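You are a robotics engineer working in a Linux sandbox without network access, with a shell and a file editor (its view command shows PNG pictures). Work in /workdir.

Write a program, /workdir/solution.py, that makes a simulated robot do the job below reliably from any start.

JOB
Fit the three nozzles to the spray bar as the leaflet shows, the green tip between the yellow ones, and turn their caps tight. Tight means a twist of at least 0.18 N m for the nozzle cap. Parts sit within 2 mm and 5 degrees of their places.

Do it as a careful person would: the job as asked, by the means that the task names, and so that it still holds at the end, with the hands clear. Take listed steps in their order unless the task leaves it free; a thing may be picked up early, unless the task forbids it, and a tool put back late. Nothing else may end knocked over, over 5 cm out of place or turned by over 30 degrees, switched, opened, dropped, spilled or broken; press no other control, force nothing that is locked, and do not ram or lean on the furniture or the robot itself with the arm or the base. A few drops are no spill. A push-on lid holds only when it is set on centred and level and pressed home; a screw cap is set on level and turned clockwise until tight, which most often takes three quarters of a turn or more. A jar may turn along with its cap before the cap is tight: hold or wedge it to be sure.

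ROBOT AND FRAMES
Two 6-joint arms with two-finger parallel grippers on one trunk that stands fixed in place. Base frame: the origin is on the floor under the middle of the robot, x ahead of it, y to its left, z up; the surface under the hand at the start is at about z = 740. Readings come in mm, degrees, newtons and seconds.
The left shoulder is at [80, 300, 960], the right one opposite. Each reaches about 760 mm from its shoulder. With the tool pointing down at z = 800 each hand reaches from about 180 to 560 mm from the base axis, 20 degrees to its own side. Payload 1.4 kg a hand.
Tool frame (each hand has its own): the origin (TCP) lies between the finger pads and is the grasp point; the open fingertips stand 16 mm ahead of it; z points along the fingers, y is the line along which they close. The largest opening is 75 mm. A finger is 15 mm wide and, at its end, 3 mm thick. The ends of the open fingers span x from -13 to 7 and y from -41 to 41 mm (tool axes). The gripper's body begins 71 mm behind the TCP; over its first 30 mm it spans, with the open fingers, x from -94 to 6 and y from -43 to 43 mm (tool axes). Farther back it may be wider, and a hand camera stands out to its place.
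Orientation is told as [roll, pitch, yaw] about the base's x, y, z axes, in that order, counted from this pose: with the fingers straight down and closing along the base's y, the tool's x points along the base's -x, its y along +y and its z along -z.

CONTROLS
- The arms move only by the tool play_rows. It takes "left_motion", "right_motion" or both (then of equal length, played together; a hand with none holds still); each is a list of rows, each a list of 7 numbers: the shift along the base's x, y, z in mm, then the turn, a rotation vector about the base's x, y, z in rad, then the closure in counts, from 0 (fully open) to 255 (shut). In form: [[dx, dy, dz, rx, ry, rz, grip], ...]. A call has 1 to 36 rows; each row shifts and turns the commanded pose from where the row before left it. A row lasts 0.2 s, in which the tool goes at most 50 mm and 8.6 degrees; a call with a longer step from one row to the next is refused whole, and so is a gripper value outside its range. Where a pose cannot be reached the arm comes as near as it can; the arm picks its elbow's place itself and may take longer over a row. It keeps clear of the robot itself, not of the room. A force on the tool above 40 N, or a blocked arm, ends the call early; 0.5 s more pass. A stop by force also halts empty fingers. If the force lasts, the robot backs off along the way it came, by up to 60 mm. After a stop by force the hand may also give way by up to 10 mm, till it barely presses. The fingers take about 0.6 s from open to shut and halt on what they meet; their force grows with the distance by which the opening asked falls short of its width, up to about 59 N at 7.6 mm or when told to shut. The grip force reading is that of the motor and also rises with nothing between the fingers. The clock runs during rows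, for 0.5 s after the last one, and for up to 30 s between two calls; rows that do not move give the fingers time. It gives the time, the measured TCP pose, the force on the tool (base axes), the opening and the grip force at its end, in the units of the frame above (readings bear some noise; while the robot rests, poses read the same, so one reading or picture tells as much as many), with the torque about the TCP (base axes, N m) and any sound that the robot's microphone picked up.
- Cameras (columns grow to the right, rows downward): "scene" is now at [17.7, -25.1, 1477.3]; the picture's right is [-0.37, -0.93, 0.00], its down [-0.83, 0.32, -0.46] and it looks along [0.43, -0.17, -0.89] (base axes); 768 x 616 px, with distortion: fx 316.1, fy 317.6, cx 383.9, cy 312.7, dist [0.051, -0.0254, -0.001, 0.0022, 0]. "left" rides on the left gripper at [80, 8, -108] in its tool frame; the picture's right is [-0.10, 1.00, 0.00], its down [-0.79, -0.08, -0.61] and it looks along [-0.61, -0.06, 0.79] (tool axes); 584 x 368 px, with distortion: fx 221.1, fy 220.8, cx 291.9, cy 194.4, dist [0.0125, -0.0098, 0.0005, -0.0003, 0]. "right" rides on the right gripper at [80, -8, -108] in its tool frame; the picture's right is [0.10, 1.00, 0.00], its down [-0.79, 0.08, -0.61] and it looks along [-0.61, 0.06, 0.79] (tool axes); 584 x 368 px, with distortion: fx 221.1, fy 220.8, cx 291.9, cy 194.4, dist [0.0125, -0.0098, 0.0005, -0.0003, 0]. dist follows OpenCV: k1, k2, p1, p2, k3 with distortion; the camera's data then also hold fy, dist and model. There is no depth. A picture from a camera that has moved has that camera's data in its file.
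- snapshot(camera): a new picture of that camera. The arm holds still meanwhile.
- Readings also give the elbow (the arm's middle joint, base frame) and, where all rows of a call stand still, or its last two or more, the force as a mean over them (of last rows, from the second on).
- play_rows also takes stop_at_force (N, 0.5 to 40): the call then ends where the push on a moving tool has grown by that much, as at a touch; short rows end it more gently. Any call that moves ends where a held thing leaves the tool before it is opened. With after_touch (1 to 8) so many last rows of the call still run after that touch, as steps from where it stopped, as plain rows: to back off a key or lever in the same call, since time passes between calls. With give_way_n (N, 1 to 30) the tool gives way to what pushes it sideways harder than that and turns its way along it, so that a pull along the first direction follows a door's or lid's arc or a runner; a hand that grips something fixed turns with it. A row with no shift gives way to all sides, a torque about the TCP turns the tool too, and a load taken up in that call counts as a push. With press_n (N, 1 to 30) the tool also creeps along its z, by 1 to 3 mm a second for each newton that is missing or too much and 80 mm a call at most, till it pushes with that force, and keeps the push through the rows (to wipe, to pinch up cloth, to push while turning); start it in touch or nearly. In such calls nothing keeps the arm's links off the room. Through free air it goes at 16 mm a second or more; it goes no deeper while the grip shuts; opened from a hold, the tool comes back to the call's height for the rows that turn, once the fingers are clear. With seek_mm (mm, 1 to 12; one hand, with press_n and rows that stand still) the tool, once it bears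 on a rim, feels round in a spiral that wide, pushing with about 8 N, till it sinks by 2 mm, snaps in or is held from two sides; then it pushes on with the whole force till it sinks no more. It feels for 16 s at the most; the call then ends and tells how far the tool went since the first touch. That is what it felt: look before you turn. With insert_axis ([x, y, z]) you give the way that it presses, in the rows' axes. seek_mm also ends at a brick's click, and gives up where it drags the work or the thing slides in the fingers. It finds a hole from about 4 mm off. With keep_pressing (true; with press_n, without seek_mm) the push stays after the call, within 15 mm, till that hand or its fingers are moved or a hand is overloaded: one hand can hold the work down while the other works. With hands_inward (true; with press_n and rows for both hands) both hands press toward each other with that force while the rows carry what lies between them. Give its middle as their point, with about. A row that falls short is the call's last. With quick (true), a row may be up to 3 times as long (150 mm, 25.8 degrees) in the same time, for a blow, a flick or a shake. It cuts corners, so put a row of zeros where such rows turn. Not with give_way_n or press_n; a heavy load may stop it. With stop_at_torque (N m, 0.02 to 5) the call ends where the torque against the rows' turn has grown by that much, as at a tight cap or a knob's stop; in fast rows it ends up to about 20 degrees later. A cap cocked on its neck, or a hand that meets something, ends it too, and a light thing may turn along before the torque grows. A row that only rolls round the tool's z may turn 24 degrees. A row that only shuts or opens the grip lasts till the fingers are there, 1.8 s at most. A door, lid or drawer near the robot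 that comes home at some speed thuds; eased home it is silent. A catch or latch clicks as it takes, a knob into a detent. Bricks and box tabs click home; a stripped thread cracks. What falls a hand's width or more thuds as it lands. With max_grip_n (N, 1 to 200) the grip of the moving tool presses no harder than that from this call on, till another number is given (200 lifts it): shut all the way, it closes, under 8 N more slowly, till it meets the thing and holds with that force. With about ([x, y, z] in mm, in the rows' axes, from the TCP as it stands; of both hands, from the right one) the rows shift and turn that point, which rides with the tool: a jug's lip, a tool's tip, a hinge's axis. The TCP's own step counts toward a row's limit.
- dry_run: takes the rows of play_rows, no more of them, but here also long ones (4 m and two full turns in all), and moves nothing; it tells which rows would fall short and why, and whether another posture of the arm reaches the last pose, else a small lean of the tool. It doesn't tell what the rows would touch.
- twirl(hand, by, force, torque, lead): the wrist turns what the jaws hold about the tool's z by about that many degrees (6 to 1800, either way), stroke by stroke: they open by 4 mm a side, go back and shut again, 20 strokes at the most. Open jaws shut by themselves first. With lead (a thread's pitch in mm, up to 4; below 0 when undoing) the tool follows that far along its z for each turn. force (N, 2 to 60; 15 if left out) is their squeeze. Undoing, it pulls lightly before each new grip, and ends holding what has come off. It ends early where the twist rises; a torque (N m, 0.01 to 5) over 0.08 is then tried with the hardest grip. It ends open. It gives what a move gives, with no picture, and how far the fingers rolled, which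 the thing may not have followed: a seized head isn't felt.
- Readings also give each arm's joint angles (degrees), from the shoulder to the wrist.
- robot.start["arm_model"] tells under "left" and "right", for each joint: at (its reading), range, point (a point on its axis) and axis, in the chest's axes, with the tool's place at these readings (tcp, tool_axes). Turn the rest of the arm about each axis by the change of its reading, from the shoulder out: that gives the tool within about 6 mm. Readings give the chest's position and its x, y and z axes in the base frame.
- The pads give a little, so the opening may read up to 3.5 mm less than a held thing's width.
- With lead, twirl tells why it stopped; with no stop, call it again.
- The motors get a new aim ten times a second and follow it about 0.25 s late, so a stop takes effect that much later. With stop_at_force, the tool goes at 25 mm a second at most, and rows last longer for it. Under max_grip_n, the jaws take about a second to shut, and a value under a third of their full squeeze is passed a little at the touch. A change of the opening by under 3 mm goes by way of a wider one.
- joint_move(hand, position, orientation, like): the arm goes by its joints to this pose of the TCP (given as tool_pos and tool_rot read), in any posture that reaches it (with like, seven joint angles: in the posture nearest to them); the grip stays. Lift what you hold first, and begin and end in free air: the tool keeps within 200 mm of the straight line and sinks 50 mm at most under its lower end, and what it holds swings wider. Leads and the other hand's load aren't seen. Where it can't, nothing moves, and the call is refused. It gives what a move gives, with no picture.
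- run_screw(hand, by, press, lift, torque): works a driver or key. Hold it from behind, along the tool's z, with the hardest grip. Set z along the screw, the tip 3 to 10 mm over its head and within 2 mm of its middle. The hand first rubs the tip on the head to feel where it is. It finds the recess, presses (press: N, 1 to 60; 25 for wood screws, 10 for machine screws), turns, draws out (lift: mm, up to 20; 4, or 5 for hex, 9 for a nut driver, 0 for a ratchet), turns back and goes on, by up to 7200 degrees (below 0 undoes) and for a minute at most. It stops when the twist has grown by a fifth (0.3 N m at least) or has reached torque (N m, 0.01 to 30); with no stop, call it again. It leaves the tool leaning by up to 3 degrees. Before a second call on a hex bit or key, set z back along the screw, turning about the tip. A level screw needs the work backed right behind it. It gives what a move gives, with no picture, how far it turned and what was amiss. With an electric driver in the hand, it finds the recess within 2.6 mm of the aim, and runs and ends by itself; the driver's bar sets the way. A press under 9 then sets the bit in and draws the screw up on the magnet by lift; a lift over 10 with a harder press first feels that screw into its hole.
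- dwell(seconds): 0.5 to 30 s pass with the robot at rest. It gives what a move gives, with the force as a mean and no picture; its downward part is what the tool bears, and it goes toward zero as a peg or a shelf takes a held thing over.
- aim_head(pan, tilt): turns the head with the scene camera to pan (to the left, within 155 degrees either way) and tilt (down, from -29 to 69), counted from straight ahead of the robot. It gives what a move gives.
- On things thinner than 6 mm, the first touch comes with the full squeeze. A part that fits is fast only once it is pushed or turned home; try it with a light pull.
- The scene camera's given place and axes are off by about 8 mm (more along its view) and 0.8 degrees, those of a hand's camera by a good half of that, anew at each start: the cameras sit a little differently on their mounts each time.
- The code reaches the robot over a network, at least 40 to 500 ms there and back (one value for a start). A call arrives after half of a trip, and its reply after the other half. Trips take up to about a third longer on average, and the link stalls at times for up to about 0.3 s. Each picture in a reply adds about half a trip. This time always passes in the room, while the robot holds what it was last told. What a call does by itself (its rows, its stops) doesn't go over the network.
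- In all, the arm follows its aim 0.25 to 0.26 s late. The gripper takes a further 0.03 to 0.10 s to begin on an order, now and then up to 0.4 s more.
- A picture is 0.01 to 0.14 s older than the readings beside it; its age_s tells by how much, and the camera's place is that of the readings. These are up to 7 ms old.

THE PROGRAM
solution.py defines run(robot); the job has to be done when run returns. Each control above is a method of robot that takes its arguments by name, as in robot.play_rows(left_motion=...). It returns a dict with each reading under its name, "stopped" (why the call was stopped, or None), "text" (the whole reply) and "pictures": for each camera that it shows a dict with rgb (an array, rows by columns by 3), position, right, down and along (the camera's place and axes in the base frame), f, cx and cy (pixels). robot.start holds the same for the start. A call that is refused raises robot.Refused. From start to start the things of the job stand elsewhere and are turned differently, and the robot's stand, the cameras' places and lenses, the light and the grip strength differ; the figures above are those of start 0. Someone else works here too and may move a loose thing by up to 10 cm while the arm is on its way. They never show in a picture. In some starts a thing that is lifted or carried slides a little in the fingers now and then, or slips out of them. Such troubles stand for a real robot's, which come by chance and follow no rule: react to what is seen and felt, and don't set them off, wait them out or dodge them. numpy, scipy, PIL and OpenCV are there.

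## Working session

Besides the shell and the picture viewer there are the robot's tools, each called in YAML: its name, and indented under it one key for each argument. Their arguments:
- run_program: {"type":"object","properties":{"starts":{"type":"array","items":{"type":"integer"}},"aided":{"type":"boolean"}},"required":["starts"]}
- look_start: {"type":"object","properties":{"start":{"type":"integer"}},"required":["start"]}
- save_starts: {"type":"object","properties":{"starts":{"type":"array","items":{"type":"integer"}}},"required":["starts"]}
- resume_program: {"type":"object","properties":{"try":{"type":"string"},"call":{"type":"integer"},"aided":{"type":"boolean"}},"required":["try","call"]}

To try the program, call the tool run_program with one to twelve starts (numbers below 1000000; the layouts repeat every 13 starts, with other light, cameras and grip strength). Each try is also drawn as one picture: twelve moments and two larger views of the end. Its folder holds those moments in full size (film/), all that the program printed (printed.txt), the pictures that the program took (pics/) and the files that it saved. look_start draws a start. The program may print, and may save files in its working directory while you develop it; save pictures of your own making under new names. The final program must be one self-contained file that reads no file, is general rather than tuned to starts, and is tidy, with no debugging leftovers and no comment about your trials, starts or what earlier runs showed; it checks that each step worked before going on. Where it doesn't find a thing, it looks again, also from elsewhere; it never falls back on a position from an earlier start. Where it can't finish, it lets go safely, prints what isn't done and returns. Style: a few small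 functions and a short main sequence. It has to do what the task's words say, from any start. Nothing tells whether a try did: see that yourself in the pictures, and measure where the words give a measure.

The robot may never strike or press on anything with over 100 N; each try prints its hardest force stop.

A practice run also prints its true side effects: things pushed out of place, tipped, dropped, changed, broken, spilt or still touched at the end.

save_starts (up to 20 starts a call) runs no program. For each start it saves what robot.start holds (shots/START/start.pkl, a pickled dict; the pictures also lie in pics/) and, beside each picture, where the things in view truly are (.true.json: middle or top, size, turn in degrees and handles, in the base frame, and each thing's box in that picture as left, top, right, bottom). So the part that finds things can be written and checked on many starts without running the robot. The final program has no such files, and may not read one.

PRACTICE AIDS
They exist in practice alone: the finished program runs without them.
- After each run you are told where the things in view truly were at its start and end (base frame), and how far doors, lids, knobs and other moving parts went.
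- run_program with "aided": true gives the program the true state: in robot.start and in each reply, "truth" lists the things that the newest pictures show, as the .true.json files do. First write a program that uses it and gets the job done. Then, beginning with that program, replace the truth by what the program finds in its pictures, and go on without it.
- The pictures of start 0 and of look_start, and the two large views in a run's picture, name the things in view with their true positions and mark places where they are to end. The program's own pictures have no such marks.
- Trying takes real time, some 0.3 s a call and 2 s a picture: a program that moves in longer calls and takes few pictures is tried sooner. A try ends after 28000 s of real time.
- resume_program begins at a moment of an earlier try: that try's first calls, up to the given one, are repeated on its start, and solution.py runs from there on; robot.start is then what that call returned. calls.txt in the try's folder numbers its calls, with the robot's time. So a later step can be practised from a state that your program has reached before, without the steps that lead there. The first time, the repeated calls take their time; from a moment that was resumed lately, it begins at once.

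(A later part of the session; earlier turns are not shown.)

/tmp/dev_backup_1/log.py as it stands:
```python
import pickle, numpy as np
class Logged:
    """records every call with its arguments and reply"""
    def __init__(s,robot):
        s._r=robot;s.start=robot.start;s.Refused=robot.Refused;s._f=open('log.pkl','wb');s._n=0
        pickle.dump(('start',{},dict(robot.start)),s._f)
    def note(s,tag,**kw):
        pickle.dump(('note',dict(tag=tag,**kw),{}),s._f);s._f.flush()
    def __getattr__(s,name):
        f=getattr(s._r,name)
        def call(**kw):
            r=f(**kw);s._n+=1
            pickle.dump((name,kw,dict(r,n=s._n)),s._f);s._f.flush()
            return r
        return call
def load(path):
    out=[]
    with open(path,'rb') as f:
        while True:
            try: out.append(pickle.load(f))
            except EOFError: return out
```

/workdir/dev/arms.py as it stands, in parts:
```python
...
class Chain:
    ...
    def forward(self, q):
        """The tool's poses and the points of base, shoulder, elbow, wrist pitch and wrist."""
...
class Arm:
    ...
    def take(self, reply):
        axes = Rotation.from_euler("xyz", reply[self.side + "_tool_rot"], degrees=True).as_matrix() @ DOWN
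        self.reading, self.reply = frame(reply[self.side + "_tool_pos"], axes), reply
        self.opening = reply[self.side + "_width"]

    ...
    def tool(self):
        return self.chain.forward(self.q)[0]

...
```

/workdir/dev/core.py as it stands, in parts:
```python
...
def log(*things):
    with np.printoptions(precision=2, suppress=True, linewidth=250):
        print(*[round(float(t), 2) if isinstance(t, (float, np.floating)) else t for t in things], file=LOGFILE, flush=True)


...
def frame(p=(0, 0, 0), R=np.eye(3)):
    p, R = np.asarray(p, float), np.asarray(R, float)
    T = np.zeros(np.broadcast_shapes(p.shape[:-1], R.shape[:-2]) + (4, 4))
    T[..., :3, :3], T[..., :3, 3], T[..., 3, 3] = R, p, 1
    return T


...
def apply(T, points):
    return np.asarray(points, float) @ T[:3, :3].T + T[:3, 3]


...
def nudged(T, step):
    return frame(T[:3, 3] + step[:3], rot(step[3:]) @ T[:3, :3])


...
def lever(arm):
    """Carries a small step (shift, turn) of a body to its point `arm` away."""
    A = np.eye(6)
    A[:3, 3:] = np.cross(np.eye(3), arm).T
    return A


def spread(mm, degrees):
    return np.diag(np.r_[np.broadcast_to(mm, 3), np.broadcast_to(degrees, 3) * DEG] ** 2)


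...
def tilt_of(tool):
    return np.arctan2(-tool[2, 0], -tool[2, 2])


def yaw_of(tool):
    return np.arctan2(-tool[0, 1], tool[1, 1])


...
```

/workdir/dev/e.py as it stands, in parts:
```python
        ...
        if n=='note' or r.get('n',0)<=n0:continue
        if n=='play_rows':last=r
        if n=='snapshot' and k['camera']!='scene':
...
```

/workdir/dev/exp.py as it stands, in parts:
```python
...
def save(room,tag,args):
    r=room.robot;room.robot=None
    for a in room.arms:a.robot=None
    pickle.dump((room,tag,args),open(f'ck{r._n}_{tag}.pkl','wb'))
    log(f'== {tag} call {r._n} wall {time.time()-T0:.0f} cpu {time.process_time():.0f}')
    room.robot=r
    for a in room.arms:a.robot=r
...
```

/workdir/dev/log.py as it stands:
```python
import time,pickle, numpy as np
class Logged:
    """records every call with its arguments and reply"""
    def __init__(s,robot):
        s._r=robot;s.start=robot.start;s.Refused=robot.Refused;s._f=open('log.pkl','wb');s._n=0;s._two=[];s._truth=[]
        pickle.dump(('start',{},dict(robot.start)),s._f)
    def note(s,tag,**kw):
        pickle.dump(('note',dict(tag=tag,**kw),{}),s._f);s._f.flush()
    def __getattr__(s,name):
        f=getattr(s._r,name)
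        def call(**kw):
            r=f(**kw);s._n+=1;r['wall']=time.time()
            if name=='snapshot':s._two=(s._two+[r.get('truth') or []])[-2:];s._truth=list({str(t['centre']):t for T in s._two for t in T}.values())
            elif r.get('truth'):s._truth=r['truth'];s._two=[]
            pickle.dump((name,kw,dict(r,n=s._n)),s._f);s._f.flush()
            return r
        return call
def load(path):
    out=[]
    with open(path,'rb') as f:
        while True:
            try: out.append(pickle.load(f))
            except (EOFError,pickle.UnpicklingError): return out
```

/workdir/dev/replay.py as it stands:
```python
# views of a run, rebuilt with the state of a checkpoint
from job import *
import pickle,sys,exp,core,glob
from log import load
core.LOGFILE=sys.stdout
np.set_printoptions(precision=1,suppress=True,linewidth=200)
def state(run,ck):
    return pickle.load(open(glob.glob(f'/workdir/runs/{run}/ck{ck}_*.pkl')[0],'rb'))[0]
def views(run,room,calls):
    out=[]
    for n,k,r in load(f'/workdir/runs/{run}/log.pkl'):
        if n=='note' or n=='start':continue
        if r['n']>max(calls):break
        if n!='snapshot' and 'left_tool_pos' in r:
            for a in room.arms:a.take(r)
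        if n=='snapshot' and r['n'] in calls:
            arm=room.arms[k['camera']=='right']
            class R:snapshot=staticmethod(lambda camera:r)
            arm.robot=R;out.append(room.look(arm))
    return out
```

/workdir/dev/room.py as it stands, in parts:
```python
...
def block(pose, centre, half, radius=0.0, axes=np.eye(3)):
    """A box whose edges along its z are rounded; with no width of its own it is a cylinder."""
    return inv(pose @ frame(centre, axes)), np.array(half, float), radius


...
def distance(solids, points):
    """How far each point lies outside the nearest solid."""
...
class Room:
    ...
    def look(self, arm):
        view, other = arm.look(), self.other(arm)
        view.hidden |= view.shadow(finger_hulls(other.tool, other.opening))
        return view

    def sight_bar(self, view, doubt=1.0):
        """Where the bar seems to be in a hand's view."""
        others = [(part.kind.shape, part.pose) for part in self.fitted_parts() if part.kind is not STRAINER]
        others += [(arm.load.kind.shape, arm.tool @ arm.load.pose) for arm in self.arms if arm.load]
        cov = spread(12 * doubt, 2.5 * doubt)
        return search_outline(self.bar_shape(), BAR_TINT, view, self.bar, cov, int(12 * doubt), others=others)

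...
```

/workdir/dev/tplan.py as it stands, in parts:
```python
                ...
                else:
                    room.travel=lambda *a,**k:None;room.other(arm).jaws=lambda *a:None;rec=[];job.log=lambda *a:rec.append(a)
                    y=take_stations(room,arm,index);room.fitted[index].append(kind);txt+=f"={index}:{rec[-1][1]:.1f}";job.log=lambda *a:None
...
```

```bash
cd /workdir/dev; cat > t9.py <<'E'
from replay import *
for run,ck in (('019_start50',171),('019_start41',int(sys.argv[1]))):
    room=state(run,ck);print([a.offsets/DEG for a in room.arms],yaw_of(room.bar@frame(R=DOWN))/DEG,[a.mount[:3,3] for a in room.arms])
    last=None
    for n,k,r in load(f'/workdir/runs/{run}/log.pkl'):
        if n in('note','start') or not ck-4<=r['n']<=ck:continue
        if n=='snapshot':
            arm=room.arms[k['camera']=='right'];arm.take(last);p=r['pictures'][k['camera']]
            print(r['n'],np.array(p['position']),(arm.reading@arm.mount)[:3,3],(arm.tool@arm.mount)[:3,3],arm.q/DEG,last[arm.side+'_joint angles'],r.get(arm.side+'_joint angles'),p.get('age_s'))
            print('   ',np.array(p['along'])*10,(arm.reading@arm.mount)[:3,2]*10,(arm.tool@arm.mount)[:3,2]*10)
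        else:last=r
E
python3 t9.py $(ls ../runs/019_start41 | grep recover | sed 's/ck//;s/_.*//' | sort -n | head -1); grep "sight\|misfit" ../runs/019_start50/dev.txt | sed -E 's/ +/ /g' | cut -c1-150
```

```text
[array([ 2.4,  0.9, -0.3,  2.6,  1.5,  1.9]), array([ 1.1,  0.4, -0.1, -1.6, -1.2, -0.6])] 1.5558513162878786 [array([  81.3,    3.7, -109.7]), array([  85.1,   -7.5, -108.6])]
169 [394.5 426.4 858.8] [393.1 423.1 858.9] [381.1 437.  855.5] [19.  34.9 89.5 23.7  8.8 14.1] [-16.6, 34.0, 0.0, 103.6, 7.4, 82.8, -12.2] None 0.029
    [ 9.6 -0.1 -2.9] [ 9.6 -0.1 -2.9] [ 9.4 -0.2 -3.3]
171 [481.3 372.2 908.7] [486.7 369.  912.9] [474.8 385.8 913.1] [ 19.   72.2  15.1  88.7  -1.1 -27.7] [-16.7, 71.5, 0.0, 28.8, 72.5, 92.5, 29.6] None 0.029
    [ 5.2  4.5 -7.2] [ 5.4  4.6 -7. ] [ 5.1  4.3 -7.4]
[array([ 2.9, -0.1,  1.1,  2.6, -0.1, -0.4]), array([ 3.2, -0.1,  0.1, -3.8,  1. , -1.2])] 2.9334029939927757 [array([  81.7,    8.3, -110.5]), array([  78. ,   -7.5, -109.3])]
234 [502.1 314.7 897.5] [502.5 315.1 902.1] [491.1 336.5 903.2] [ 0.7 69.7 18.8 78.5  3.1 12.1] [2.2, 69.8, 0.0, 31.2, 62.4, 86.9, -12.5] None 0.098
    [ 7.6 -2.6 -5.9] [ 7.7 -2.6 -5.8] [ 7.5 -2.2 -6.3]
236 [463.4 227.1 857.7] [462.4 225.2 859.6] [452.6 245.6 857.2] [ -2.6  42.7  74.7  33.6 -17.8 -30.4] [5.5, 42.7, 0.0, 87.3, 17.3, 107.7, 30.0] None 0.077
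    [ 8.8  4.  -2.7] [ 8.8  4.  -2.7] [ 8.3  4.5 -3.2]
sight left 0.87 283.0 [12.91 -3.82 9.89 -0.01 -0.05 0.02] [0.23 0.33 0.49 1.88 1.08 1.25]
sight left 0.91 149.55 [-0.26 4.82 15.58 -0.02 -0.05 -0.01] [-0.44 6.48 -8.8 5.91 0.49 0.04]
sight left 0.94 291.0 [15.72 3.27 3.28 0.01 0.03 0.02] [ 1.51 3.66 -3.77 4.33 2.02 3.05]
sight left 0.97 320.0 [ 3.36 0.67 -4.77 0.01 0.05 0. ] [ 0.72 1.83 -1.47 3.15 1.4 1.76]
sight left 0.83 250.0 [ 2.1 3.8 -4.59 -0. 0.02 0. ] [ 0.51 1.09 -0.69 2.98 1.39 1.59]
sight left 0.93 322.0 [0.5 2.88 0.57 0. 0.02 0.01] [ 0.48 0.92 -0.4 2.84 1.47 1.6 ]
sight left 0.81 214.59 [-1.62 -0.24 -1.43 0.01 0.01 -0. ] [ 0.62 0.85 -0.26 2.63 1.57 1.75]
sight left 0.86 314.0 [-0.41 -1.69 -0.64 -0.01 0.01 -0. ] [ 0.58 0.77 -0.15 2.58 1.47 1.73]
sight right 0.86 283.98 [ 6.72 -10.19 -3.68 -0.02 0.01 -0.03] [ 0.63 -0.79 1.52 -1.73 -1.11 -0.3 ]
sight right 0.82 215.51 [-1.11 -2.18 -2.47 0. 0.01 -0.01] [ 0.69 -0.41 0.73 -1.39 -1.28 -0.6 ]
sight right 0.95 335.0 [-0.07 -3.29 -1.7 -0. 0.02 -0. ] [ 0.89 -0.27 0.62 -1.68 -1.15 -0.51]
sight right 0.94 309.0 [ 0.55 -0.77 3.81 0. 0.03 -0. ] [ 0.92 0.25 -0.04 -1.43 -1.29 -0.61]
sight right 0.93 305.53 [ 0.91 -1.11 -2.53 -0. 0.01 -0. ] [ 0.95 0.28 -0.11 -1.5 -1.33 -0.73]
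sight right 0.87 111.0 [ 0.65 2.49 0.76 0.01 -0. 0. ] [ 1. 0.4 -0.29 -1.34 -1.22 -0.66]
sight right 0.84 298.0 [-1.24 -0.73 -1.11 -0. 0.01 0. ] [ 1.04 0.36 -0.21 -1.47 -1.15 -0.6 ]
sight right 0.87 237.09 [ 0.63 0. 1.09 -0. 0. -0.01] [ 1.05 0.37 -0.14 -1.56 -1.16 -0.63]
misfit [3.9 2.07 3.58 0.94 1.51 0.49] [537.49 113.3 823.5 ]
```

```bash
cd /workdir/dev; nproc; cat > sag1.py <<'E'
from replay import *
import re
from multiprocessing import Pool
def one(run):
    cks=sorted(int(re.findall(r'ck(\d+)_',f)[0]) for f in glob.glob(f'/workdir/runs/{run}/ck*'))
    room=state(run,cks[0]);out=[];last=None;nxt=1
    for n,k,r in load(f'/workdir/runs/{run}/log.pkl'):
        if n in('note','start'):continue
        while nxt<len(cks) and cks[nxt]<r['n']:room=state(run,cks[nxt]);nxt+=1
        if n!='snapshot':
            if 'left_tool_pos' in r:last=r
        elif k['camera']!='scene':
            for a in room.arms:a.take(last);a.load=None
            arm=room.arms[k['camera']=='right']
            class R:snapshot=staticmethod(lambda camera:r)
            arm.robot=R;v=room.look(arm)
            fit=room.sight_bar(v,2.0)
            if fit.share>0.7 and fit.met>100:
                out.append((r['n'],arm.side,arm.q-arm.offsets,inv(arm.tool)@fit.pose,fit.cov,arm.tool,fit.pose))
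    for a in room.arms:a.robot=None
    pickle.dump((room,out),open(f'/tmp/sag_{run}.pkl','wb'));return run,len(out)
if __name__=='__main__':
    with Pool(4) as p:print(p.map(one,sys.argv[1:]))
E
export OMP_NUM_THREADS=1; time python3 sag1.py 019_start17 019_start38 019_start39 019_start40 019_start41 019_start44 019_start45 019_start46 019_start48 019_start49 019_start50 019_start47
```

```text
2
[('019_start17', 76), ('019_start38', 86), ('019_start39', 110), ('019_start40', 98), ('019_start41', 93), ('019_start44', 89), ('019_start45', 84), ('019_start46', 80), ('019_start48', 100), ('019_start49', 91), ('019_start50', 190), ('019_start47', 141)]
real	2m18.191s
user	4m15.726s
sys	0m8.357s
```

```bash
cd /workdir/dev; cat > sag2.py <<'E'
from replay import *
def lev(chain,q):
    T,P=chain.forward(q);out=rot(q[0]*Z)[:,0]
    r=(P-chain.base)@out;g=(apply(T,(-40,0,-100))-chain.base)@out
    # gravity torques (arbitrary masses), shoulder, elbow, wrist pitch
    m=np.array([1.0,1.0,0.5,1.0]);c=np.array([(r[1]+r[2])/2,(r[2]+r[3])/2,(r[3]+r[4])/2,g])
    return np.array([m@(c-r[1]),m[1:]@(c[1:]-r[2]),m[2:]@(c[2:]-r[3])])/1000
def fit(run,mode):
    room,S=pickle.load(open(f'/tmp/sag_{run}.pkl','rb'))
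    true=frame((540,round((room.bar[1,3])/50)*50,SOCKET_TOP))
    res={}
    for arm in room.arms:
        s=[x for x in S if x[1]==arm.side]
        keep=[];
        for x in s:
            if all(np.abs(x[2]-y[2]).max()>2*DEG for y in keep):keep.append(x)
        s=keep
        W=[np.linalg.inv(np.linalg.cholesky(x[4]+lever(x[6][:3,3]-x[5][:3,3])@spread(1,.35)@lever(x[6][:3,3]-x[5][:3,3]).T)) for x in s]
        Lv=[lev(arm.chain,x[2]) for x in s]
        def f(p,raw=False):
            r=[]
            for x,w,l in zip(s,W,Lv):
                q=x[2]+p[:6]*DEG
                if 'g' in mode:q=q+np.r_[0,p[6:9]*l*DEG,0,0]
                M=nudged(np.eye(4),np.r_[p[9:12],p[12:15]*DEG]) if 'm' in mode else np.eye(4)
                B=nudged(true,np.r_[p[15:18],0,0,0]) if 'b' in mode else true
                g=gap(arm.chain.forward(q)[0]@M@x[3],B)
                r.append(np.r_[g[:3],g[3:]/DEG] if raw else w@g)
            return np.array(r) if raw else np.r_[np.concatenate(r),p/10]
        p=least_squares(f,np.zeros(18),loss='soft_l1').x
        print(run[-2:],arm.side[0],len(s),mode,'off',p[:6],'g',p[6:9],'m',p[9:15] if 'm' in mode else '','b',p[15:] if 'b' in mode else '','rms',f(p,True).std(0))
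for run in sys.argv[2:]:
    for mode in sys.argv[1].split(','):fit('019_start'+run,mode)
E
time python3 sag2.py -,g,gm 50 41 39 | sed -E 's/ +/ /g'
```

```text
50 l 77 - off [ 0.9 2.1 -2.3 2.6 1.6 2.1] g [0. 0. 0.] m b rms [2.4 3.1 2.4 0.4 1. 0.5]
50 r 18 - off [-0. -1. 2.1 -2.2 -1. -0.2] g [0. 0. 0.] m b rms [3. 1.8 3.5 0.2 0.4 0.2]
50 l 77 g off [ 1. 3.2 -3.7 2.1 1.6 2.2] g [-1.1 2.9 5.9] m b rms [2.3 3.1 2.1 0.4 1.1 0.5]
50 r 18 g off [-0. -2.5 0.9 -2.3 -1. -0.2] g [ 1.3 2.5 -0.7] m b rms [2.1 1.6 1.1 0.2 0.4 0.2]
50 l 77 gm off [ 1. 3. -3.8 2.7 1.5 1.1] g [-1. 2.6 7.9] m [-1.1 -0.1 1.6 0.1 -0.6 1.2] b rms [2.1 2.9 2. 0.4 1. 0.5]
50 r 18 gm off [-0. -2. 0.8 -1.7 -1.1 -0.2] g [ 1.2 1. -0. ] m [ 2.3 -0.3 -0.7 0.2 -0.3 -0. ] b rms [2.1 1.4 0.8 0.3 0.4 0.2]
41 l 27 - off [ 0.7 2.4 -2.6 3.6 0.2 0.2] g [0. 0. 0.] m b rms [2.3 3.2 2.8 0.2 0.4 0.2]
41 r 38 - off [ 1.2 -3.1 4.8 -5.5 1.7 -0.5] g [0. 0. 0.] m b rms [2.5 2.5 3.6 0.2 0.8 0.2]
41 l 27 g off [ 0.7 4.2 -4.8 3.4 0.2 0.2] g [-1.7 3.6 2.5] m b rms [1.9 3.2 1.5 0.3 0.5 0.2]
41 r 38 g off [ 1.2 -5.2 5.2 -4.9 1.6 -0.5] g [ 2.2 -1. -3.7] m b rms [1.8 2.5 1.5 0.2 0.7 0.2]
41 l 27 gm off [ 0.9 4.2 -4.3 3. 0.1 -0.3] g [-1.9 4. 1.7] m [-3.5 -1.1 -0.7 0.3 -0.1 0.6] b rms [1.4 3.1 1.5 0.3 0.4 0.2]
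41 r 38 gm off [ 1. -4.7 4.1 -4.1 0.7 -0.7] g [ 2.2 -1.4 -3.8] m [ 3.9 -0.9 -1.1 0.8 -0.3 0. ] b rms [1.1 2.3 1.1 0.3 0.7 0.2]
39 l 24 - off [ 0.3 0.6 -0.3 0.7 -0.3 -1.2] g [0. 0. 0.] m b rms [1.3 1.6 1.8 0.2 0.4 0.2]
39 r 45 - off [-0.5 1.1 -1.1 1.7 -0.1 2. ] g [0. 0. 0.] m b rms [1.5 2.6 1.2 0.4 0.8 0.5]
39 l 24 g off [ 0.3 0.8 -2.3 0.5 -0.4 -1.2] g [-0.3 4. -0.3] m b rms [1.2 1.6 1.5 0.2 0.4 0.2]
39 r 45 g off [-0.5 2. -2.1 1.6 -0.1 2. ] g [-0.9 1.7 1.2] m b rms [1.3 2.7 0.7 0.4 0.8 0.5]
39 l 24 gm off [ 0.2 1.1 -2.3 0.9 -0.9 -0.9] g [-0.3 3.4 1. ] m [-1.2 -0.8 -0.2 0.5 -0.5 -0.3] b rms [1. 1.6 1.2 0.1 0.2 0.2]
39 r 45 gm off [-0.3 1.6 -1.6 1.6 0.2 1.1] g [-0.8 1.5 2.3] m [-1.9 -0.1 1.1 -0.3 -0.2 1.1] b rms [1.2 2.4 0.8 0.3 0.7 0.5]
real	0m18.923s
user	0m18.945s
sys	0m0.088s
```

```bash
cd /workdir/dev; cat > sag3.py <<'E'
from replay import *
rows=[]
for run in '17 38 39 40 41 44 45 46 48 49 50 47'.split():
    room,S=pickle.load(open(f'/tmp/sag_019_start{run}.pkl','rb'))
    for n,side,q,rel,cov,tool,pose in S:
        arm=room.arms[side=='right']
        corr=room.bar@inv(pose);g=gap(corr@tool,tool);Rz=rot(q[0]*Z)
        cam=gap(corr@tool@arm.mount,tool@arm.mount)
        rows.append(np.r_[int(run),n,side=='right',(q+arm.offsets)/DEG,tilt_of(tool)/DEG,g[:3]@Rz,g[3:]@Rz/DEG,cam[:3]@Rz])
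A=np.array(rows);np.save('/tmp/sagA.npy',A)
for col,name,edges in ((9,'tilt',range(-30,61,10)),(5,'elbow',range(10,140,15)),(6,'wp',range(-60,101,20)),(8,'roll',range(-100,101,25))):
    print(name)
    e=list(edges)
    for a,b in zip(e,e[1:]):
        k=(A[:,col]>=a)&(A[:,col]<b)
        if k.sum():print(a,b,k.sum(),A[k,10:16].mean(0),A[k,10:16].std(0))
k=np.argsort(-np.linalg.norm(A[:,10:13],axis=1))[:14];print(A[k].round(0)[:,:16])
E
python3 sag3.py | sed -E 's/ +/ /g'
```

```text
tilt
-20 -10 5 [ 7.5 -0.5 -2.2 0.1 -1.1 -0.2] [1.1 1.9 1.3 0.3 0.4 0.3]
0 10 23 [ 4.1 -0. -0.5 0.1 -0.7 -0.2] [3.1 1.8 2.2 0.4 0.6 0.4]
10 20 89 [ 3. -0.7 -0.2 0.1 -0.9 -0.2] [4.5 1.6 2. 0.2 0.8 0.4]
20 30 36 [ 0.5 -0.9 -0. 0. -0.1 -0. ] [1.6 1. 1.1 0.2 0.4 0.2]
30 40 465 [ 0.8 -0.6 -0.3 0. -0.5 -0. ] [2.4 1.7 1.7 0.4 0.7 0.4]
40 50 299 [-0.1 -0.5 -0.8 0. -0.4 0.1] [1.7 1.5 1.5 0.5 0.6 0.6]
50 60 321 [ 1. -0.6 -0.7 -0.4 -0.8 0.3] [1.3 1.3 1.4 1.3 1.9 0.5]
elbow
10 25 22 [-1.4 0.1 -0.8 0.2 0. 0.1] [3.4 1.6 3.5 0.4 0.6 0.2]
25 40 71 [-0.6 0.1 -0.3 0.1 -0. 0.1] [0.9 1.3 1.6 0.4 0.5 0.2]
40 55 71 [-0.5 -0.2 -0.9 0.1 -0.1 0. ] [0.9 1.2 1.5 0.3 0.3 0.2]
55 70 169 [-0. -0.4 -0.4 0. -0.2 0. ] [1.1 1.2 1.2 0.3 0.4 0.2]
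70 85 280 [ 0.3 -0.4 -0.1 0. -0.2 0. ] [1.1 1.2 1.3 0.3 0.5 0.3]
85 100 279 [ 1.4 -0.7 -0.3 0.1 -0.5 0. ] [2.6 1.3 1.3 0.4 0.7 0.4]
100 115 255 [ 1.6 -1.1 -1.3 -0.5 -1.5 0.4] [2.7 1.8 1.8 1.4 1.9 0.8]
115 130 59 [ 2.3 -0.4 -0.8 0.1 -1. -0.1] [3.2 2.2 1.8 0.4 0.8 0.5]
wp
-40 -20 51 [ 3.1 -2.2 -3. -3. -4.8 1.1] [1.2 0.8 0.9 1.2 1.3 0.5]
-20 0 165 [ 1.9 -1.1 -0.8 0.1 -0.6 0. ] [2.6 1.4 1.8 0.5 1.1 0.4]
0 20 224 [ 1. -0.6 -0.7 0.1 -0.5 0.1] [2.9 2. 1.7 0.5 0.7 0.7]
20 40 530 [ 0.6 -0.4 -0.4 0.1 -0.3 0. ] [2.2 1.3 1.3 0.3 0.5 0.3]
40 60 163 [ 0.6 -0.4 -0.3 0. -0.3 -0. ] [1.9 1.2 1.5 0.3 0.5 0.2]
60 80 78 [ 0.8 0.1 -0.1 0.1 -0.2 0.1] [2.2 1.3 1.8 0.4 0.5 0.2]
80 100 27 [-1.4 0.3 0.1 0. -0.1 0. ] [3. 1.5 3. 0.4 0.6 0.2]
roll
-75 -50 4 [ 0.8 0.5 -0.1 0.7 -0.2 0.2] [0.6 0.9 0.9 0.3 0.4 0.2]
-50 -25 126 [ 0.3 -0.2 -0.7 0.3 -0.4 0.1] [1.8 1.6 1.8 0.5 0.6 0.5]
-25 0 495 [ 1.1 -0.9 -0.5 0.1 -0.4 -0.1] [2.7 1.3 1.4 0.3 0.7 0.4]
0 25 425 [ 1.1 -0.7 -0.8 -0.4 -1. 0.2] [2.5 1.7 1.7 1.1 1.7 0.6]
25 50 110 [-0.3 0. -0.3 -0. -0.1 0.1] [1.9 1.3 2.2 0.4 0.5 0.2]
50 75 78 [ 0.7 0.5 -0.1 0.1 -0.1 0.2] [1. 0.8 1. 0.4 0.4 0.3]
[[ 47. 59. 1. 44. 25. 107. 8. 4. 5. 40. -20. -10. -0. 1. -1. 6.]
 [ 50. 12. 0. -21. 62. 14. 91. 8. 34. 15. -17. 0. -13. 0. 3. 0.]
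 [ 46. 53. 0. -11. -9. 146. 11. 10. 16. 33. 17. 3. -3. -0. -0. -1.]
 [ 48. 388. 1. 4. 13. 145. -18. -3. -3. 40. 9. -4. -8. -0. -3. 0.]
 [ 46. 55. 0. -12. 17. 110. 49. -1. -27. 4. 12. 3. -4. -0. -0. -1.]
 [ 44. 199. 0. -12. 15. 143. -17. -3. -4. 40. 12. -1. -3. -0. -2. -1.]
 [ 44. 196. 0. -12. 15. 143. -17. -4. -4. 40. 12. -1. -3. -0. -1. -1.]
 [ 46. 102. 1. 45. 33. 104. 4. -0. -0. 40. -0. -6. -11. -3. -3. 1.]
 [ 50. 617. 0. -7. 34. 102. 24. -0. -0. 20. 12. -4. -2. 0. -2. -1.]
 [ 50. 527. 0. -7. 37. 96. 33. -0. -1. 14. 11. -3. -3. 0. -2. -1.]
 [ 44. 91. 0. -28. 19. 116. 13. 9. 14. 33. 10. 3. -6. 0. -1. -1.]
 [ 46. 99. 1. 44. 27. 104. 9. -1. -1. 40. -3. -10. -5. -0. -1. 3.]
 [ 50. 500. 0. -7. 37. 96. 32. -0. -1. 15. 11. -2. -3. 0. -2. -1.]
 [ 45. 234. 0. 4. 6. 134. 8. 9. 14. 33. 9. -6. -2. -1. -1. -0.]]
```

```bash
cd /workdir/dev; export OMP_NUM_THREADS=1; (python3 tplan.py 13 14 15 16 17 18 > /tmp/a.txt 2>&1 & python3 tplan.py 19 20 21 22 23 24 12 > /tmp/b.txt 2>&1; wait); cat /tmp/a.txt /tmp/b.txt | cut -c1-330; python3 - <<'E'
from log import load
for run in ('019_start47','007_start21'):
    L=load(f'/workdir/runs/{run}/log.pkl')
    r=[r for n,k,r in L if n=='snapshot' and k['camera']=='scene'][0]
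    print([(t['name'][:4],t['centre']) for t in r['truth'] if 'strainer' in t['name']])
E
```

```text
Traceback (most recent call last):
  File "/workdir/dev/tplan.py", line 43, in <module>
    y=take_stations(room,arm,index);room.fitted[index].append(kind);txt+=f"={index}:{rec[-1][1]:.1f}";job.log=lambda *a:None
  File "/workdir/dev/job.py", line 306, in take_stations
    if room.place_by_bar(other, room.look(other)):
                                ~~~~~~~~~^^^^^^^
  File "/workdir/dev/room.py", line 254, in look
    view, other = arm.look(), self.other(arm)
                  ~~~~~~~~^^
  File "/workdir/dev/arms.py", line 200, in look
    view = View(self.robot.snapshot(camera=self.side)["pictures"][self.side])
                ~~~~~~~~~~~~~~~~~~~~~~~~~~~~~~~~~~~~~~~~~~~~~~~~~^^^^^^^^^^^
KeyError: 'left'
Traceback (most recent call last):
  File "/workdir/dev/tplan.py", line 43, in <module>
    y=take_stations(room,arm,index);room.fitted[index].append(kind);txt+=f"={index}:{rec[-1][1]:.1f}";job.log=lambda *a:None
  File "/workdir/dev/job.py", line 306, in take_stations
    if room.place_by_bar(other, room.look(other)):
                                ~~~~~~~~~^^^^^^^
  File "/workdir/dev/room.py", line 254, in look
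    view, other = arm.look(), self.other(arm)
                  ~~~~~~~~^^
  File "/workdir/dev/arms.py", line 200, in look
    view = View(self.robot.snapshot(camera=self.side)["pictures"][self.side])
                ~~~~~~~~~~~~~~~~~~~~~~~~~~~~~~~~~~~~~~~~~~~~~~~~~^^^^^^^^^^^
KeyError: 'right'
[('blue', [380.0, 6.0, 753.0]), ('blue', [472.0, -112.0, 753.0]), ('blue', [511.0, -74.0, 753.0])]
[('blue', [380.0, 6.0, 753.0]), ('blue', [472.0, -112.0, 753.0]), ('blue', [511.0, -74.0, 753.0])]
```

```bash
cd /workdir/dev; export OMP_NUM_THREADS=1; sed -i 's/room.travel=lambda \*a,\*\*k:None;/room.travel=lambda *a,**k:None;room.look=room.place_by_bar=lambda *a:True;/' tplan.py; (python3 tplan.py 13 14 15 16 17 18 > /tmp/a.txt 2>&1 & python3 tplan.py 19 20 21 22 23 24 12 > /tmp/b.txt 2>&1; wait); cat /tmp/a.txt /tmp/b.txt | cut -c1-330; python3 - <<'E'
from log import load
for st in range(12,25):
    L=load(f'/workdir/runs/007_start{st}/log.pkl')
    r=[r for n,k,r in L if n=='snapshot' and k['camera']=='scene'][0]
    print(st%13,[(t['name'][:3],*map(int,t['centre']),int(t['tilt'])) for t in r['truth'] if ('strainer' in t['name'] or 'nozzle' in t['name'] and 'holder' not in t['name']) and 485<t['centre'][0]<610])
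E
```

```text
0 -200 blR45/40=0:1.7 blR0/50=1:1.7 blR7/40=2:1.9 yeL-15/40=0:2.0 grL-7/55=1:3.4 yeR38/40=2:1.9 caR-22/40=0:1.7 caR-15/40=1:1.7 caR-30/40=2:1.9 | [('r', 40, 105), ('r', 40, 105), ('r', 40, 105)] 7
1 -100 blL0/40=0:1.7 blR52/40=1:1.7 blR45/40=2:1.7 yeL-344/50c3>(470,400,22) yeL15/40=0:1.7 grL0/45=1:1.7 yeR38/40=2:1.7 caR0/40=0:1.7 caR-7/40=1:1.7 caR-30/40=2:1.7 | [('l', 40, 105), ('r', 40, 105), ('r', 40, 105)] 11
2 -50 blL34/40>(335,50,85) blL-15/40=0:1.7 blL-22/40=1:1.7 blR-36/-30c5>(425,-100,5) blR30/40=2:1.7 yeL0/40=0:1.7 grL0/40=1:1.7 yeL-7/55=2:1.5 caR7/40=0:1.7 caR7/40=1:1.7 caR-15/40=2:1.7 | [('l', 40, 105), ('r', 40, 105), ('r', 40, 105)] 15
3 -150 blL-38/50c5=0:1.7 blR45/40=1:1.7 blR22/40=2:1.7 yeL-7/40=0:1.7 grR52/40=1:1.7 yeR15/50c4=2:1.7 caR-7/40=0:1.7 caR-22/40=1:1.7 caR-30/40=2:1.7 | [('r', 40, 105), ('r', 40, 105), ('r', 40, 105)] 6
4 -100 blL0/40=0:1.7 blL-15/45c5=1:1.7 blR38/25c1=2:1.7 yeL-38/40=0:1.7 grL7/45=1:1.7 yeR52/40=2:1.7 caR-15/40=0:1.7 caR-22/40=1:1.7 caR-30/40=2:1.7 | [('l', 40, 105), ('r', 40, 105), ('r', 40, 105)] 9
5 0 blL7/45=0:1.7 blL-30/40=1:1.7 blL-7/45=2:1.7 yeL-7/40=0:1.7 grL22/40=1:1.7 yeR60/40=2:1.5 caL-52/45=0:1.7 caR7/40=1:1.7 caR-15/40=2:1.7 | [('l', 40, 105), ('r', 40, 105), ('r', 40, 105)] 8
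6 -100 blL0/40=0:1.7 blR22/40=1:1.7 blR22/40=2:1.7 yeL-7/40=0:1.7 grL0/45=1:1.7 yeR52/40=2:1.7 caL-60/40=0:1.7 caR22/30=1:1.7 caR-15/40=2:1.7 | [('l', 40, 105), ('r', 40, 105), ('r', 40, 105)] 7
7 -50 blR68/40=0:1.7 blR45/40=1:1.7 blR22/40=2:1.7 yeL-15/40=0:1.7 grL15/40=1:1.7 yeL0/55=2:1.5 caR0/40=0:1.7 caR-15/40=1:1.7 caR-15/40=2:1.7 | [('l', 40, 105), ('r', 40, 105), ('r', 40, 105)] 8
8 -150 blR38/35=0:1.7 blR22/55c3=1:1.6 blR22/40=2:1.7 yeL-15/40=0:1.7 grL0/50=1:1.8 yeR45/40=2:1.7 caR38/50=0:1.7 caR0/40=1:1.7 caR-30/40=2:1.7 | [('r', 40, 105), ('r', 40, 105), ('r', 40, 105)] 8
9 0 blL-15/40=0:1.7 blL-15/40=1:1.7 blR38/40=2:1.7 yeL22/35=0:1.7 grL22/40=1:1.7 yeL0/45=2:1.7 caR-7/45=0:1.7 caR7/40=1:1.7 caR-15/40=2:1.7 | [('l', 40, 105), ('l', 40, 105), ('r', 40, 105)] 8
10 0 blL-7/40=0:1.7 blL-15/45=1:1.7 blR45/40=2:1.7 yeL7/40=0:1.7 grL-36/45c5>(425,250,102) grL-8/-5>(335,50,102) grR-42/-30c5>(470,-250,22) grR7/40=1:1.7 yeR52/40=2:1.7 caL-52/40=0:1.7 caR0/40=1:1.7 caR-7/40=2:1.7 | [('l', 40, 105), ('r', 40, 105), ('r', 40, 105)] 21
11 100 blL-15/25=0:1.7 blL-30/40=1:1.7 blL-15/40=2:1.7 yeL15/40=0:1.7 grL84/25>(425,350,101) grL-347/50>(425,100,21) grL-30/40=1:1.7 yeL7/40=2:1.7 caL-52/40=0:1.7 caR-7/45=1:1.7 caR7/40=2:1.7 | [('l', 40, 105), ('l', 40, 105), ('r', 40, 105)] 15
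Traceback (most recent call last):
  File "/workdir/dev/tplan.py", line 25, in <module>
    room=world(st);out=[];t0=time.time()
  File "/workdir/dev/tplan.py", line 9, in world
    L=load(f'../runs/007_start{st}/log.pkl') if st<25 else None
      ~~~~^^^^^^^^^^^^^^^^^^^^^^^^^^^^^^^^^^
  File "/workdir/dev/log.py", line 20, in load
    with open(path,'rb') as f:
         ~~~~^^^^^^^^^^^
FileNotFoundError: [Errno 2] No such file or directory: '../runs/007_start12/log.pkl'Traceback (most recent call last):
  File "<stdin>", line 3, in <module>
  File "/workdir/dev/log.py", line 20, in load
    with open(path,'rb') as f:
         ~~~~^^^^^^^^^^^
FileNotFoundError: [Errno 2] No such file or directory: '/workdir/runs/007_start12/log.pkl'
```

```bash
cd /workdir/dev; cat > t9.py <<'E'
from replay import *
room,S=pickle.load(open('/tmp/sag_019_start47.pkl','rb'))
print(room.bar[:3,3],yaw_of(room.bar@frame(R=DOWN))/DEG)
W={r['n']:r for n,k,r in load('/workdir/runs/019_start47/log.pkl') if n=='play_rows'}
for n,side,q,rel,cov,tool,pose in S:
    if side=='right' and 95<n<310 and tool[2,3]<830:
        T=inv(rel)  # tool in bar frame
        r=W[n-1];w=r['right_width'];out=[]
        for s in (1,-1):
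            f=(FINGER+(0,w/2,0,0))*(1,s,1,1);P=apply(T,f[:,:3])
            d=np.hypot(P[:,0],P[:,2]+49)-11.5-f[:,3];k=d.argmin();out.append((round(d[k],1),int(k)))
            kn=distance([block(np.eye(4),(-15,110,-49),(0,0,15),10.6,rot(np.pi/2*Y))],P)-f[:,3];out.append(round(kn.min(),1))
        # pipe axis in the tool frame at the right finger
        y=-(w/2+1.5);a=rel[:3,3]+rel[:3,:3]@(0,0,-49);d=rel[:3,1];c=a+d*(y-a[1])/d[1]
        print(n,T[:3,3],round(tilt_of(T)/DEG),round(yaw_of(T)/DEG),str(out).replace('np.float64',''),'axis',c,'F',np.array(r['right_contact_force']))
E
python3 t9.py; grep "^inspect" ../runs/019_start47/dev.txt | sed -n 2,8p
```

```text
[ 543.9 -155.9  823.5] -0.3628513448631878
100 [-30.7  73.  -11.2] 55 24 [((29.0), 0), (19.7), ((18.9), 0), (46.3)] axis [ 16.8 -19.   42.3] F [-2.3 -1.2  1.5]
106 [-28.2  75.8 -37.5] 62 23 [((12.9), 2), (1.9), ((0.4), 1), (36.2)] axis [  1.1 -18.9  25.6] F [-15.4  -5.7  17.8]
109 [-29.9  74.  -42.8] 63 23 [((13.4), 2), (2.4), ((-0.2), 2), (37.0)] axis [ -4.  -18.8  25.1] F [-16.9  -6.9  18.1]
112 [-31.1  73.8 -46.1] 62 23 [((14.5), 2), (2.5), ((0.1), 2), (37.0)] axis [ -8.3 -18.8  24.7] F [-19.9  -7.   20.2]
130 [-30.1  75.2  -9.4] 55 24 [((29.6), 0), (20.0), ((20.2), 0), (45.3)] axis [ 19.  -19.   42.6] F [-0.4  0.8  2.5]
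133 [-29.1  74.1 -42.1] 63 24 [((13.1), 2), (2.3), ((-0.7), 2), (36.9)] axis [ -3.1 -19.   24.5] F [-3.8 -2.2  5.6]
136 [-28.9  75.8 -39.2] 61 24 [((13.3), 2), (1.9), ((0.3), 1), (35.3)] axis [ -1.4 -18.6  25.6] F [-14.8  -7.   18. ]
150 [-72.6  57.9 -17.8] 34 -37 [((35.1), 2), (24.0), ((78.4), 2), (97.7)] axis [-82.  -39.   92.6] F [1.9 1.  1. ]
155 [-69.4  36.2  -6.8] 37 30 [((65.8), 2), (64.9), ((49.3), 2), (83.2)] axis [-30.1 -19.1  75.2] F [-2.6  0.1  0.5]
207 [-29.9  75.1 -12.1] 55 24 [((27.9), 0), (17.9), ((17.6), 0), (43.8)] axis [ 16.3 -18.8  41.1] F [-0.4  1.3  3.6]
213 [-27.1  75.8 -34.6] 61 23 [((12.8), 2), (2.8), ((0.9), 0), (36.8)] axis [  3.6 -18.8  26.1] F [-15.1  -5.5  18.3]
216 [-29.8  74.8 -42.2] 62 23 [((13.3), 2), (1.7), ((0.1), 2), (36.3)] axis [ -3.8 -18.8  25.3] F [-19.8  -8.4  18.9]
219 [-30.3  73.9 -43.1] 62 23 [((13.6), 2), (2.5), ((0.2), 2), (37.2)] axis [ -5.1 -18.8  25.3] F [-19.6  -6.9  21.9]
238 [-29.4  74.9  -8.7] 56 24 [((29.6), 0), (20.9), ((20.5), 0), (45.8)] axis [ 19.9 -18.8  42.4] F [ 0.5 -0.5  2.3]
244 [-27.6  76.5 -35.7] 61 23 [((12.9), 2), (2.0), ((0.8), 0), (35.8)] axis [  2.5 -18.8  26. ] F [-16.   -6.3  18.7]
247 [-29.   75.1 -38.5] 61 23 [((13.3), 2), (2.5), ((0.7), 1), (36.5)] axis [ -0.7 -18.8  26. ] F [-18.9  -6.8  19.6]
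250 [-30.1  74.4 -43.1] 63 23 [((13.7), 2), (2.0), ((-0.1), 2), (36.5)] axis [ -4.5 -18.8  25.1] F [-21.1  -8.5  21.8]
270 [-32.6  74.8 -13.7] 54 24 [((29.2), 0), (17.1), ((18.0), 0), (43.5)] axis [ 12.9 -19.   42.7] F [ 3.5  2.4 -1.4]
279 [-29.8  74.2 -42.5] 63 23 [((13.4), 2), (2.1), ((-0.2), 2), (36.9)] axis [ -3.8 -19.   25. ] F [-17.6  -6.8  16.8]
298 [-28.   74.   -7.7] 56 24 [((29.3), 0), (22.1), ((20.7), 0), (47.2)] axis [ 21.9 -19.   41.5] F [ 0.9 -0.5  2.7]
304 [-28.5  74.9 -37.8] 61 23 [((13.1), 2), (2.6), ((0.5), 1), (36.9)] axis [  0.3 -19.   25.8] F [-13.7  -6.2  16.7]
307 [-29.7  74.8 -40.5] 61 23 [((13.7), 2), (2.0), ((0.6), 2), (36.5)] axis [ -2.7 -19.   25.7] F [-16.   -5.8  17.4]
inspect blue strainer 0.92 [515.32 -77.78 753.64] [-0.02 -0.    1.  ] <blue s [511.0, -74.0, 753.0] t0 y28.0>
inspect blue strainer 0.9 [515.07 -77.2  752.62] [-0.   -0.01  1.  ] <blue s [511.0, -74.0, 753.0] t0 y28.0>
inspect blue strainer 0.95 [ 477.57 -117.31  753.92] [-0.01  0.    1.  ] <blue s [472.0, -112.0, 753.0] t0 y-83.0>
inspect blue strainer 0.87 [515.57 -77.65 753.27] [-0.01 -0.    1.  ] <blue s [511.0, -74.0, 753.0] t0 y28.0>
inspect blue strainer 0.9 [515.85 -77.96 753.75] [-0.01 -0.01  1.  ] <blue s [511.0, -74.0, 753.0] t0 y28.0>
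inspect blue strainer 0.96 [515.56 -79.39 755.2 ] [-0.01 -0.02  1.  ] <blue s [511.0, -74.0, 753.0] t0 y28.0>
inspect blue strainer 0.89 [515.8  -78.5  753.73] [-0.01 -0.01  1.  ] <blue s [511.0, -74.0, 753.0] t0 y28.0>
```

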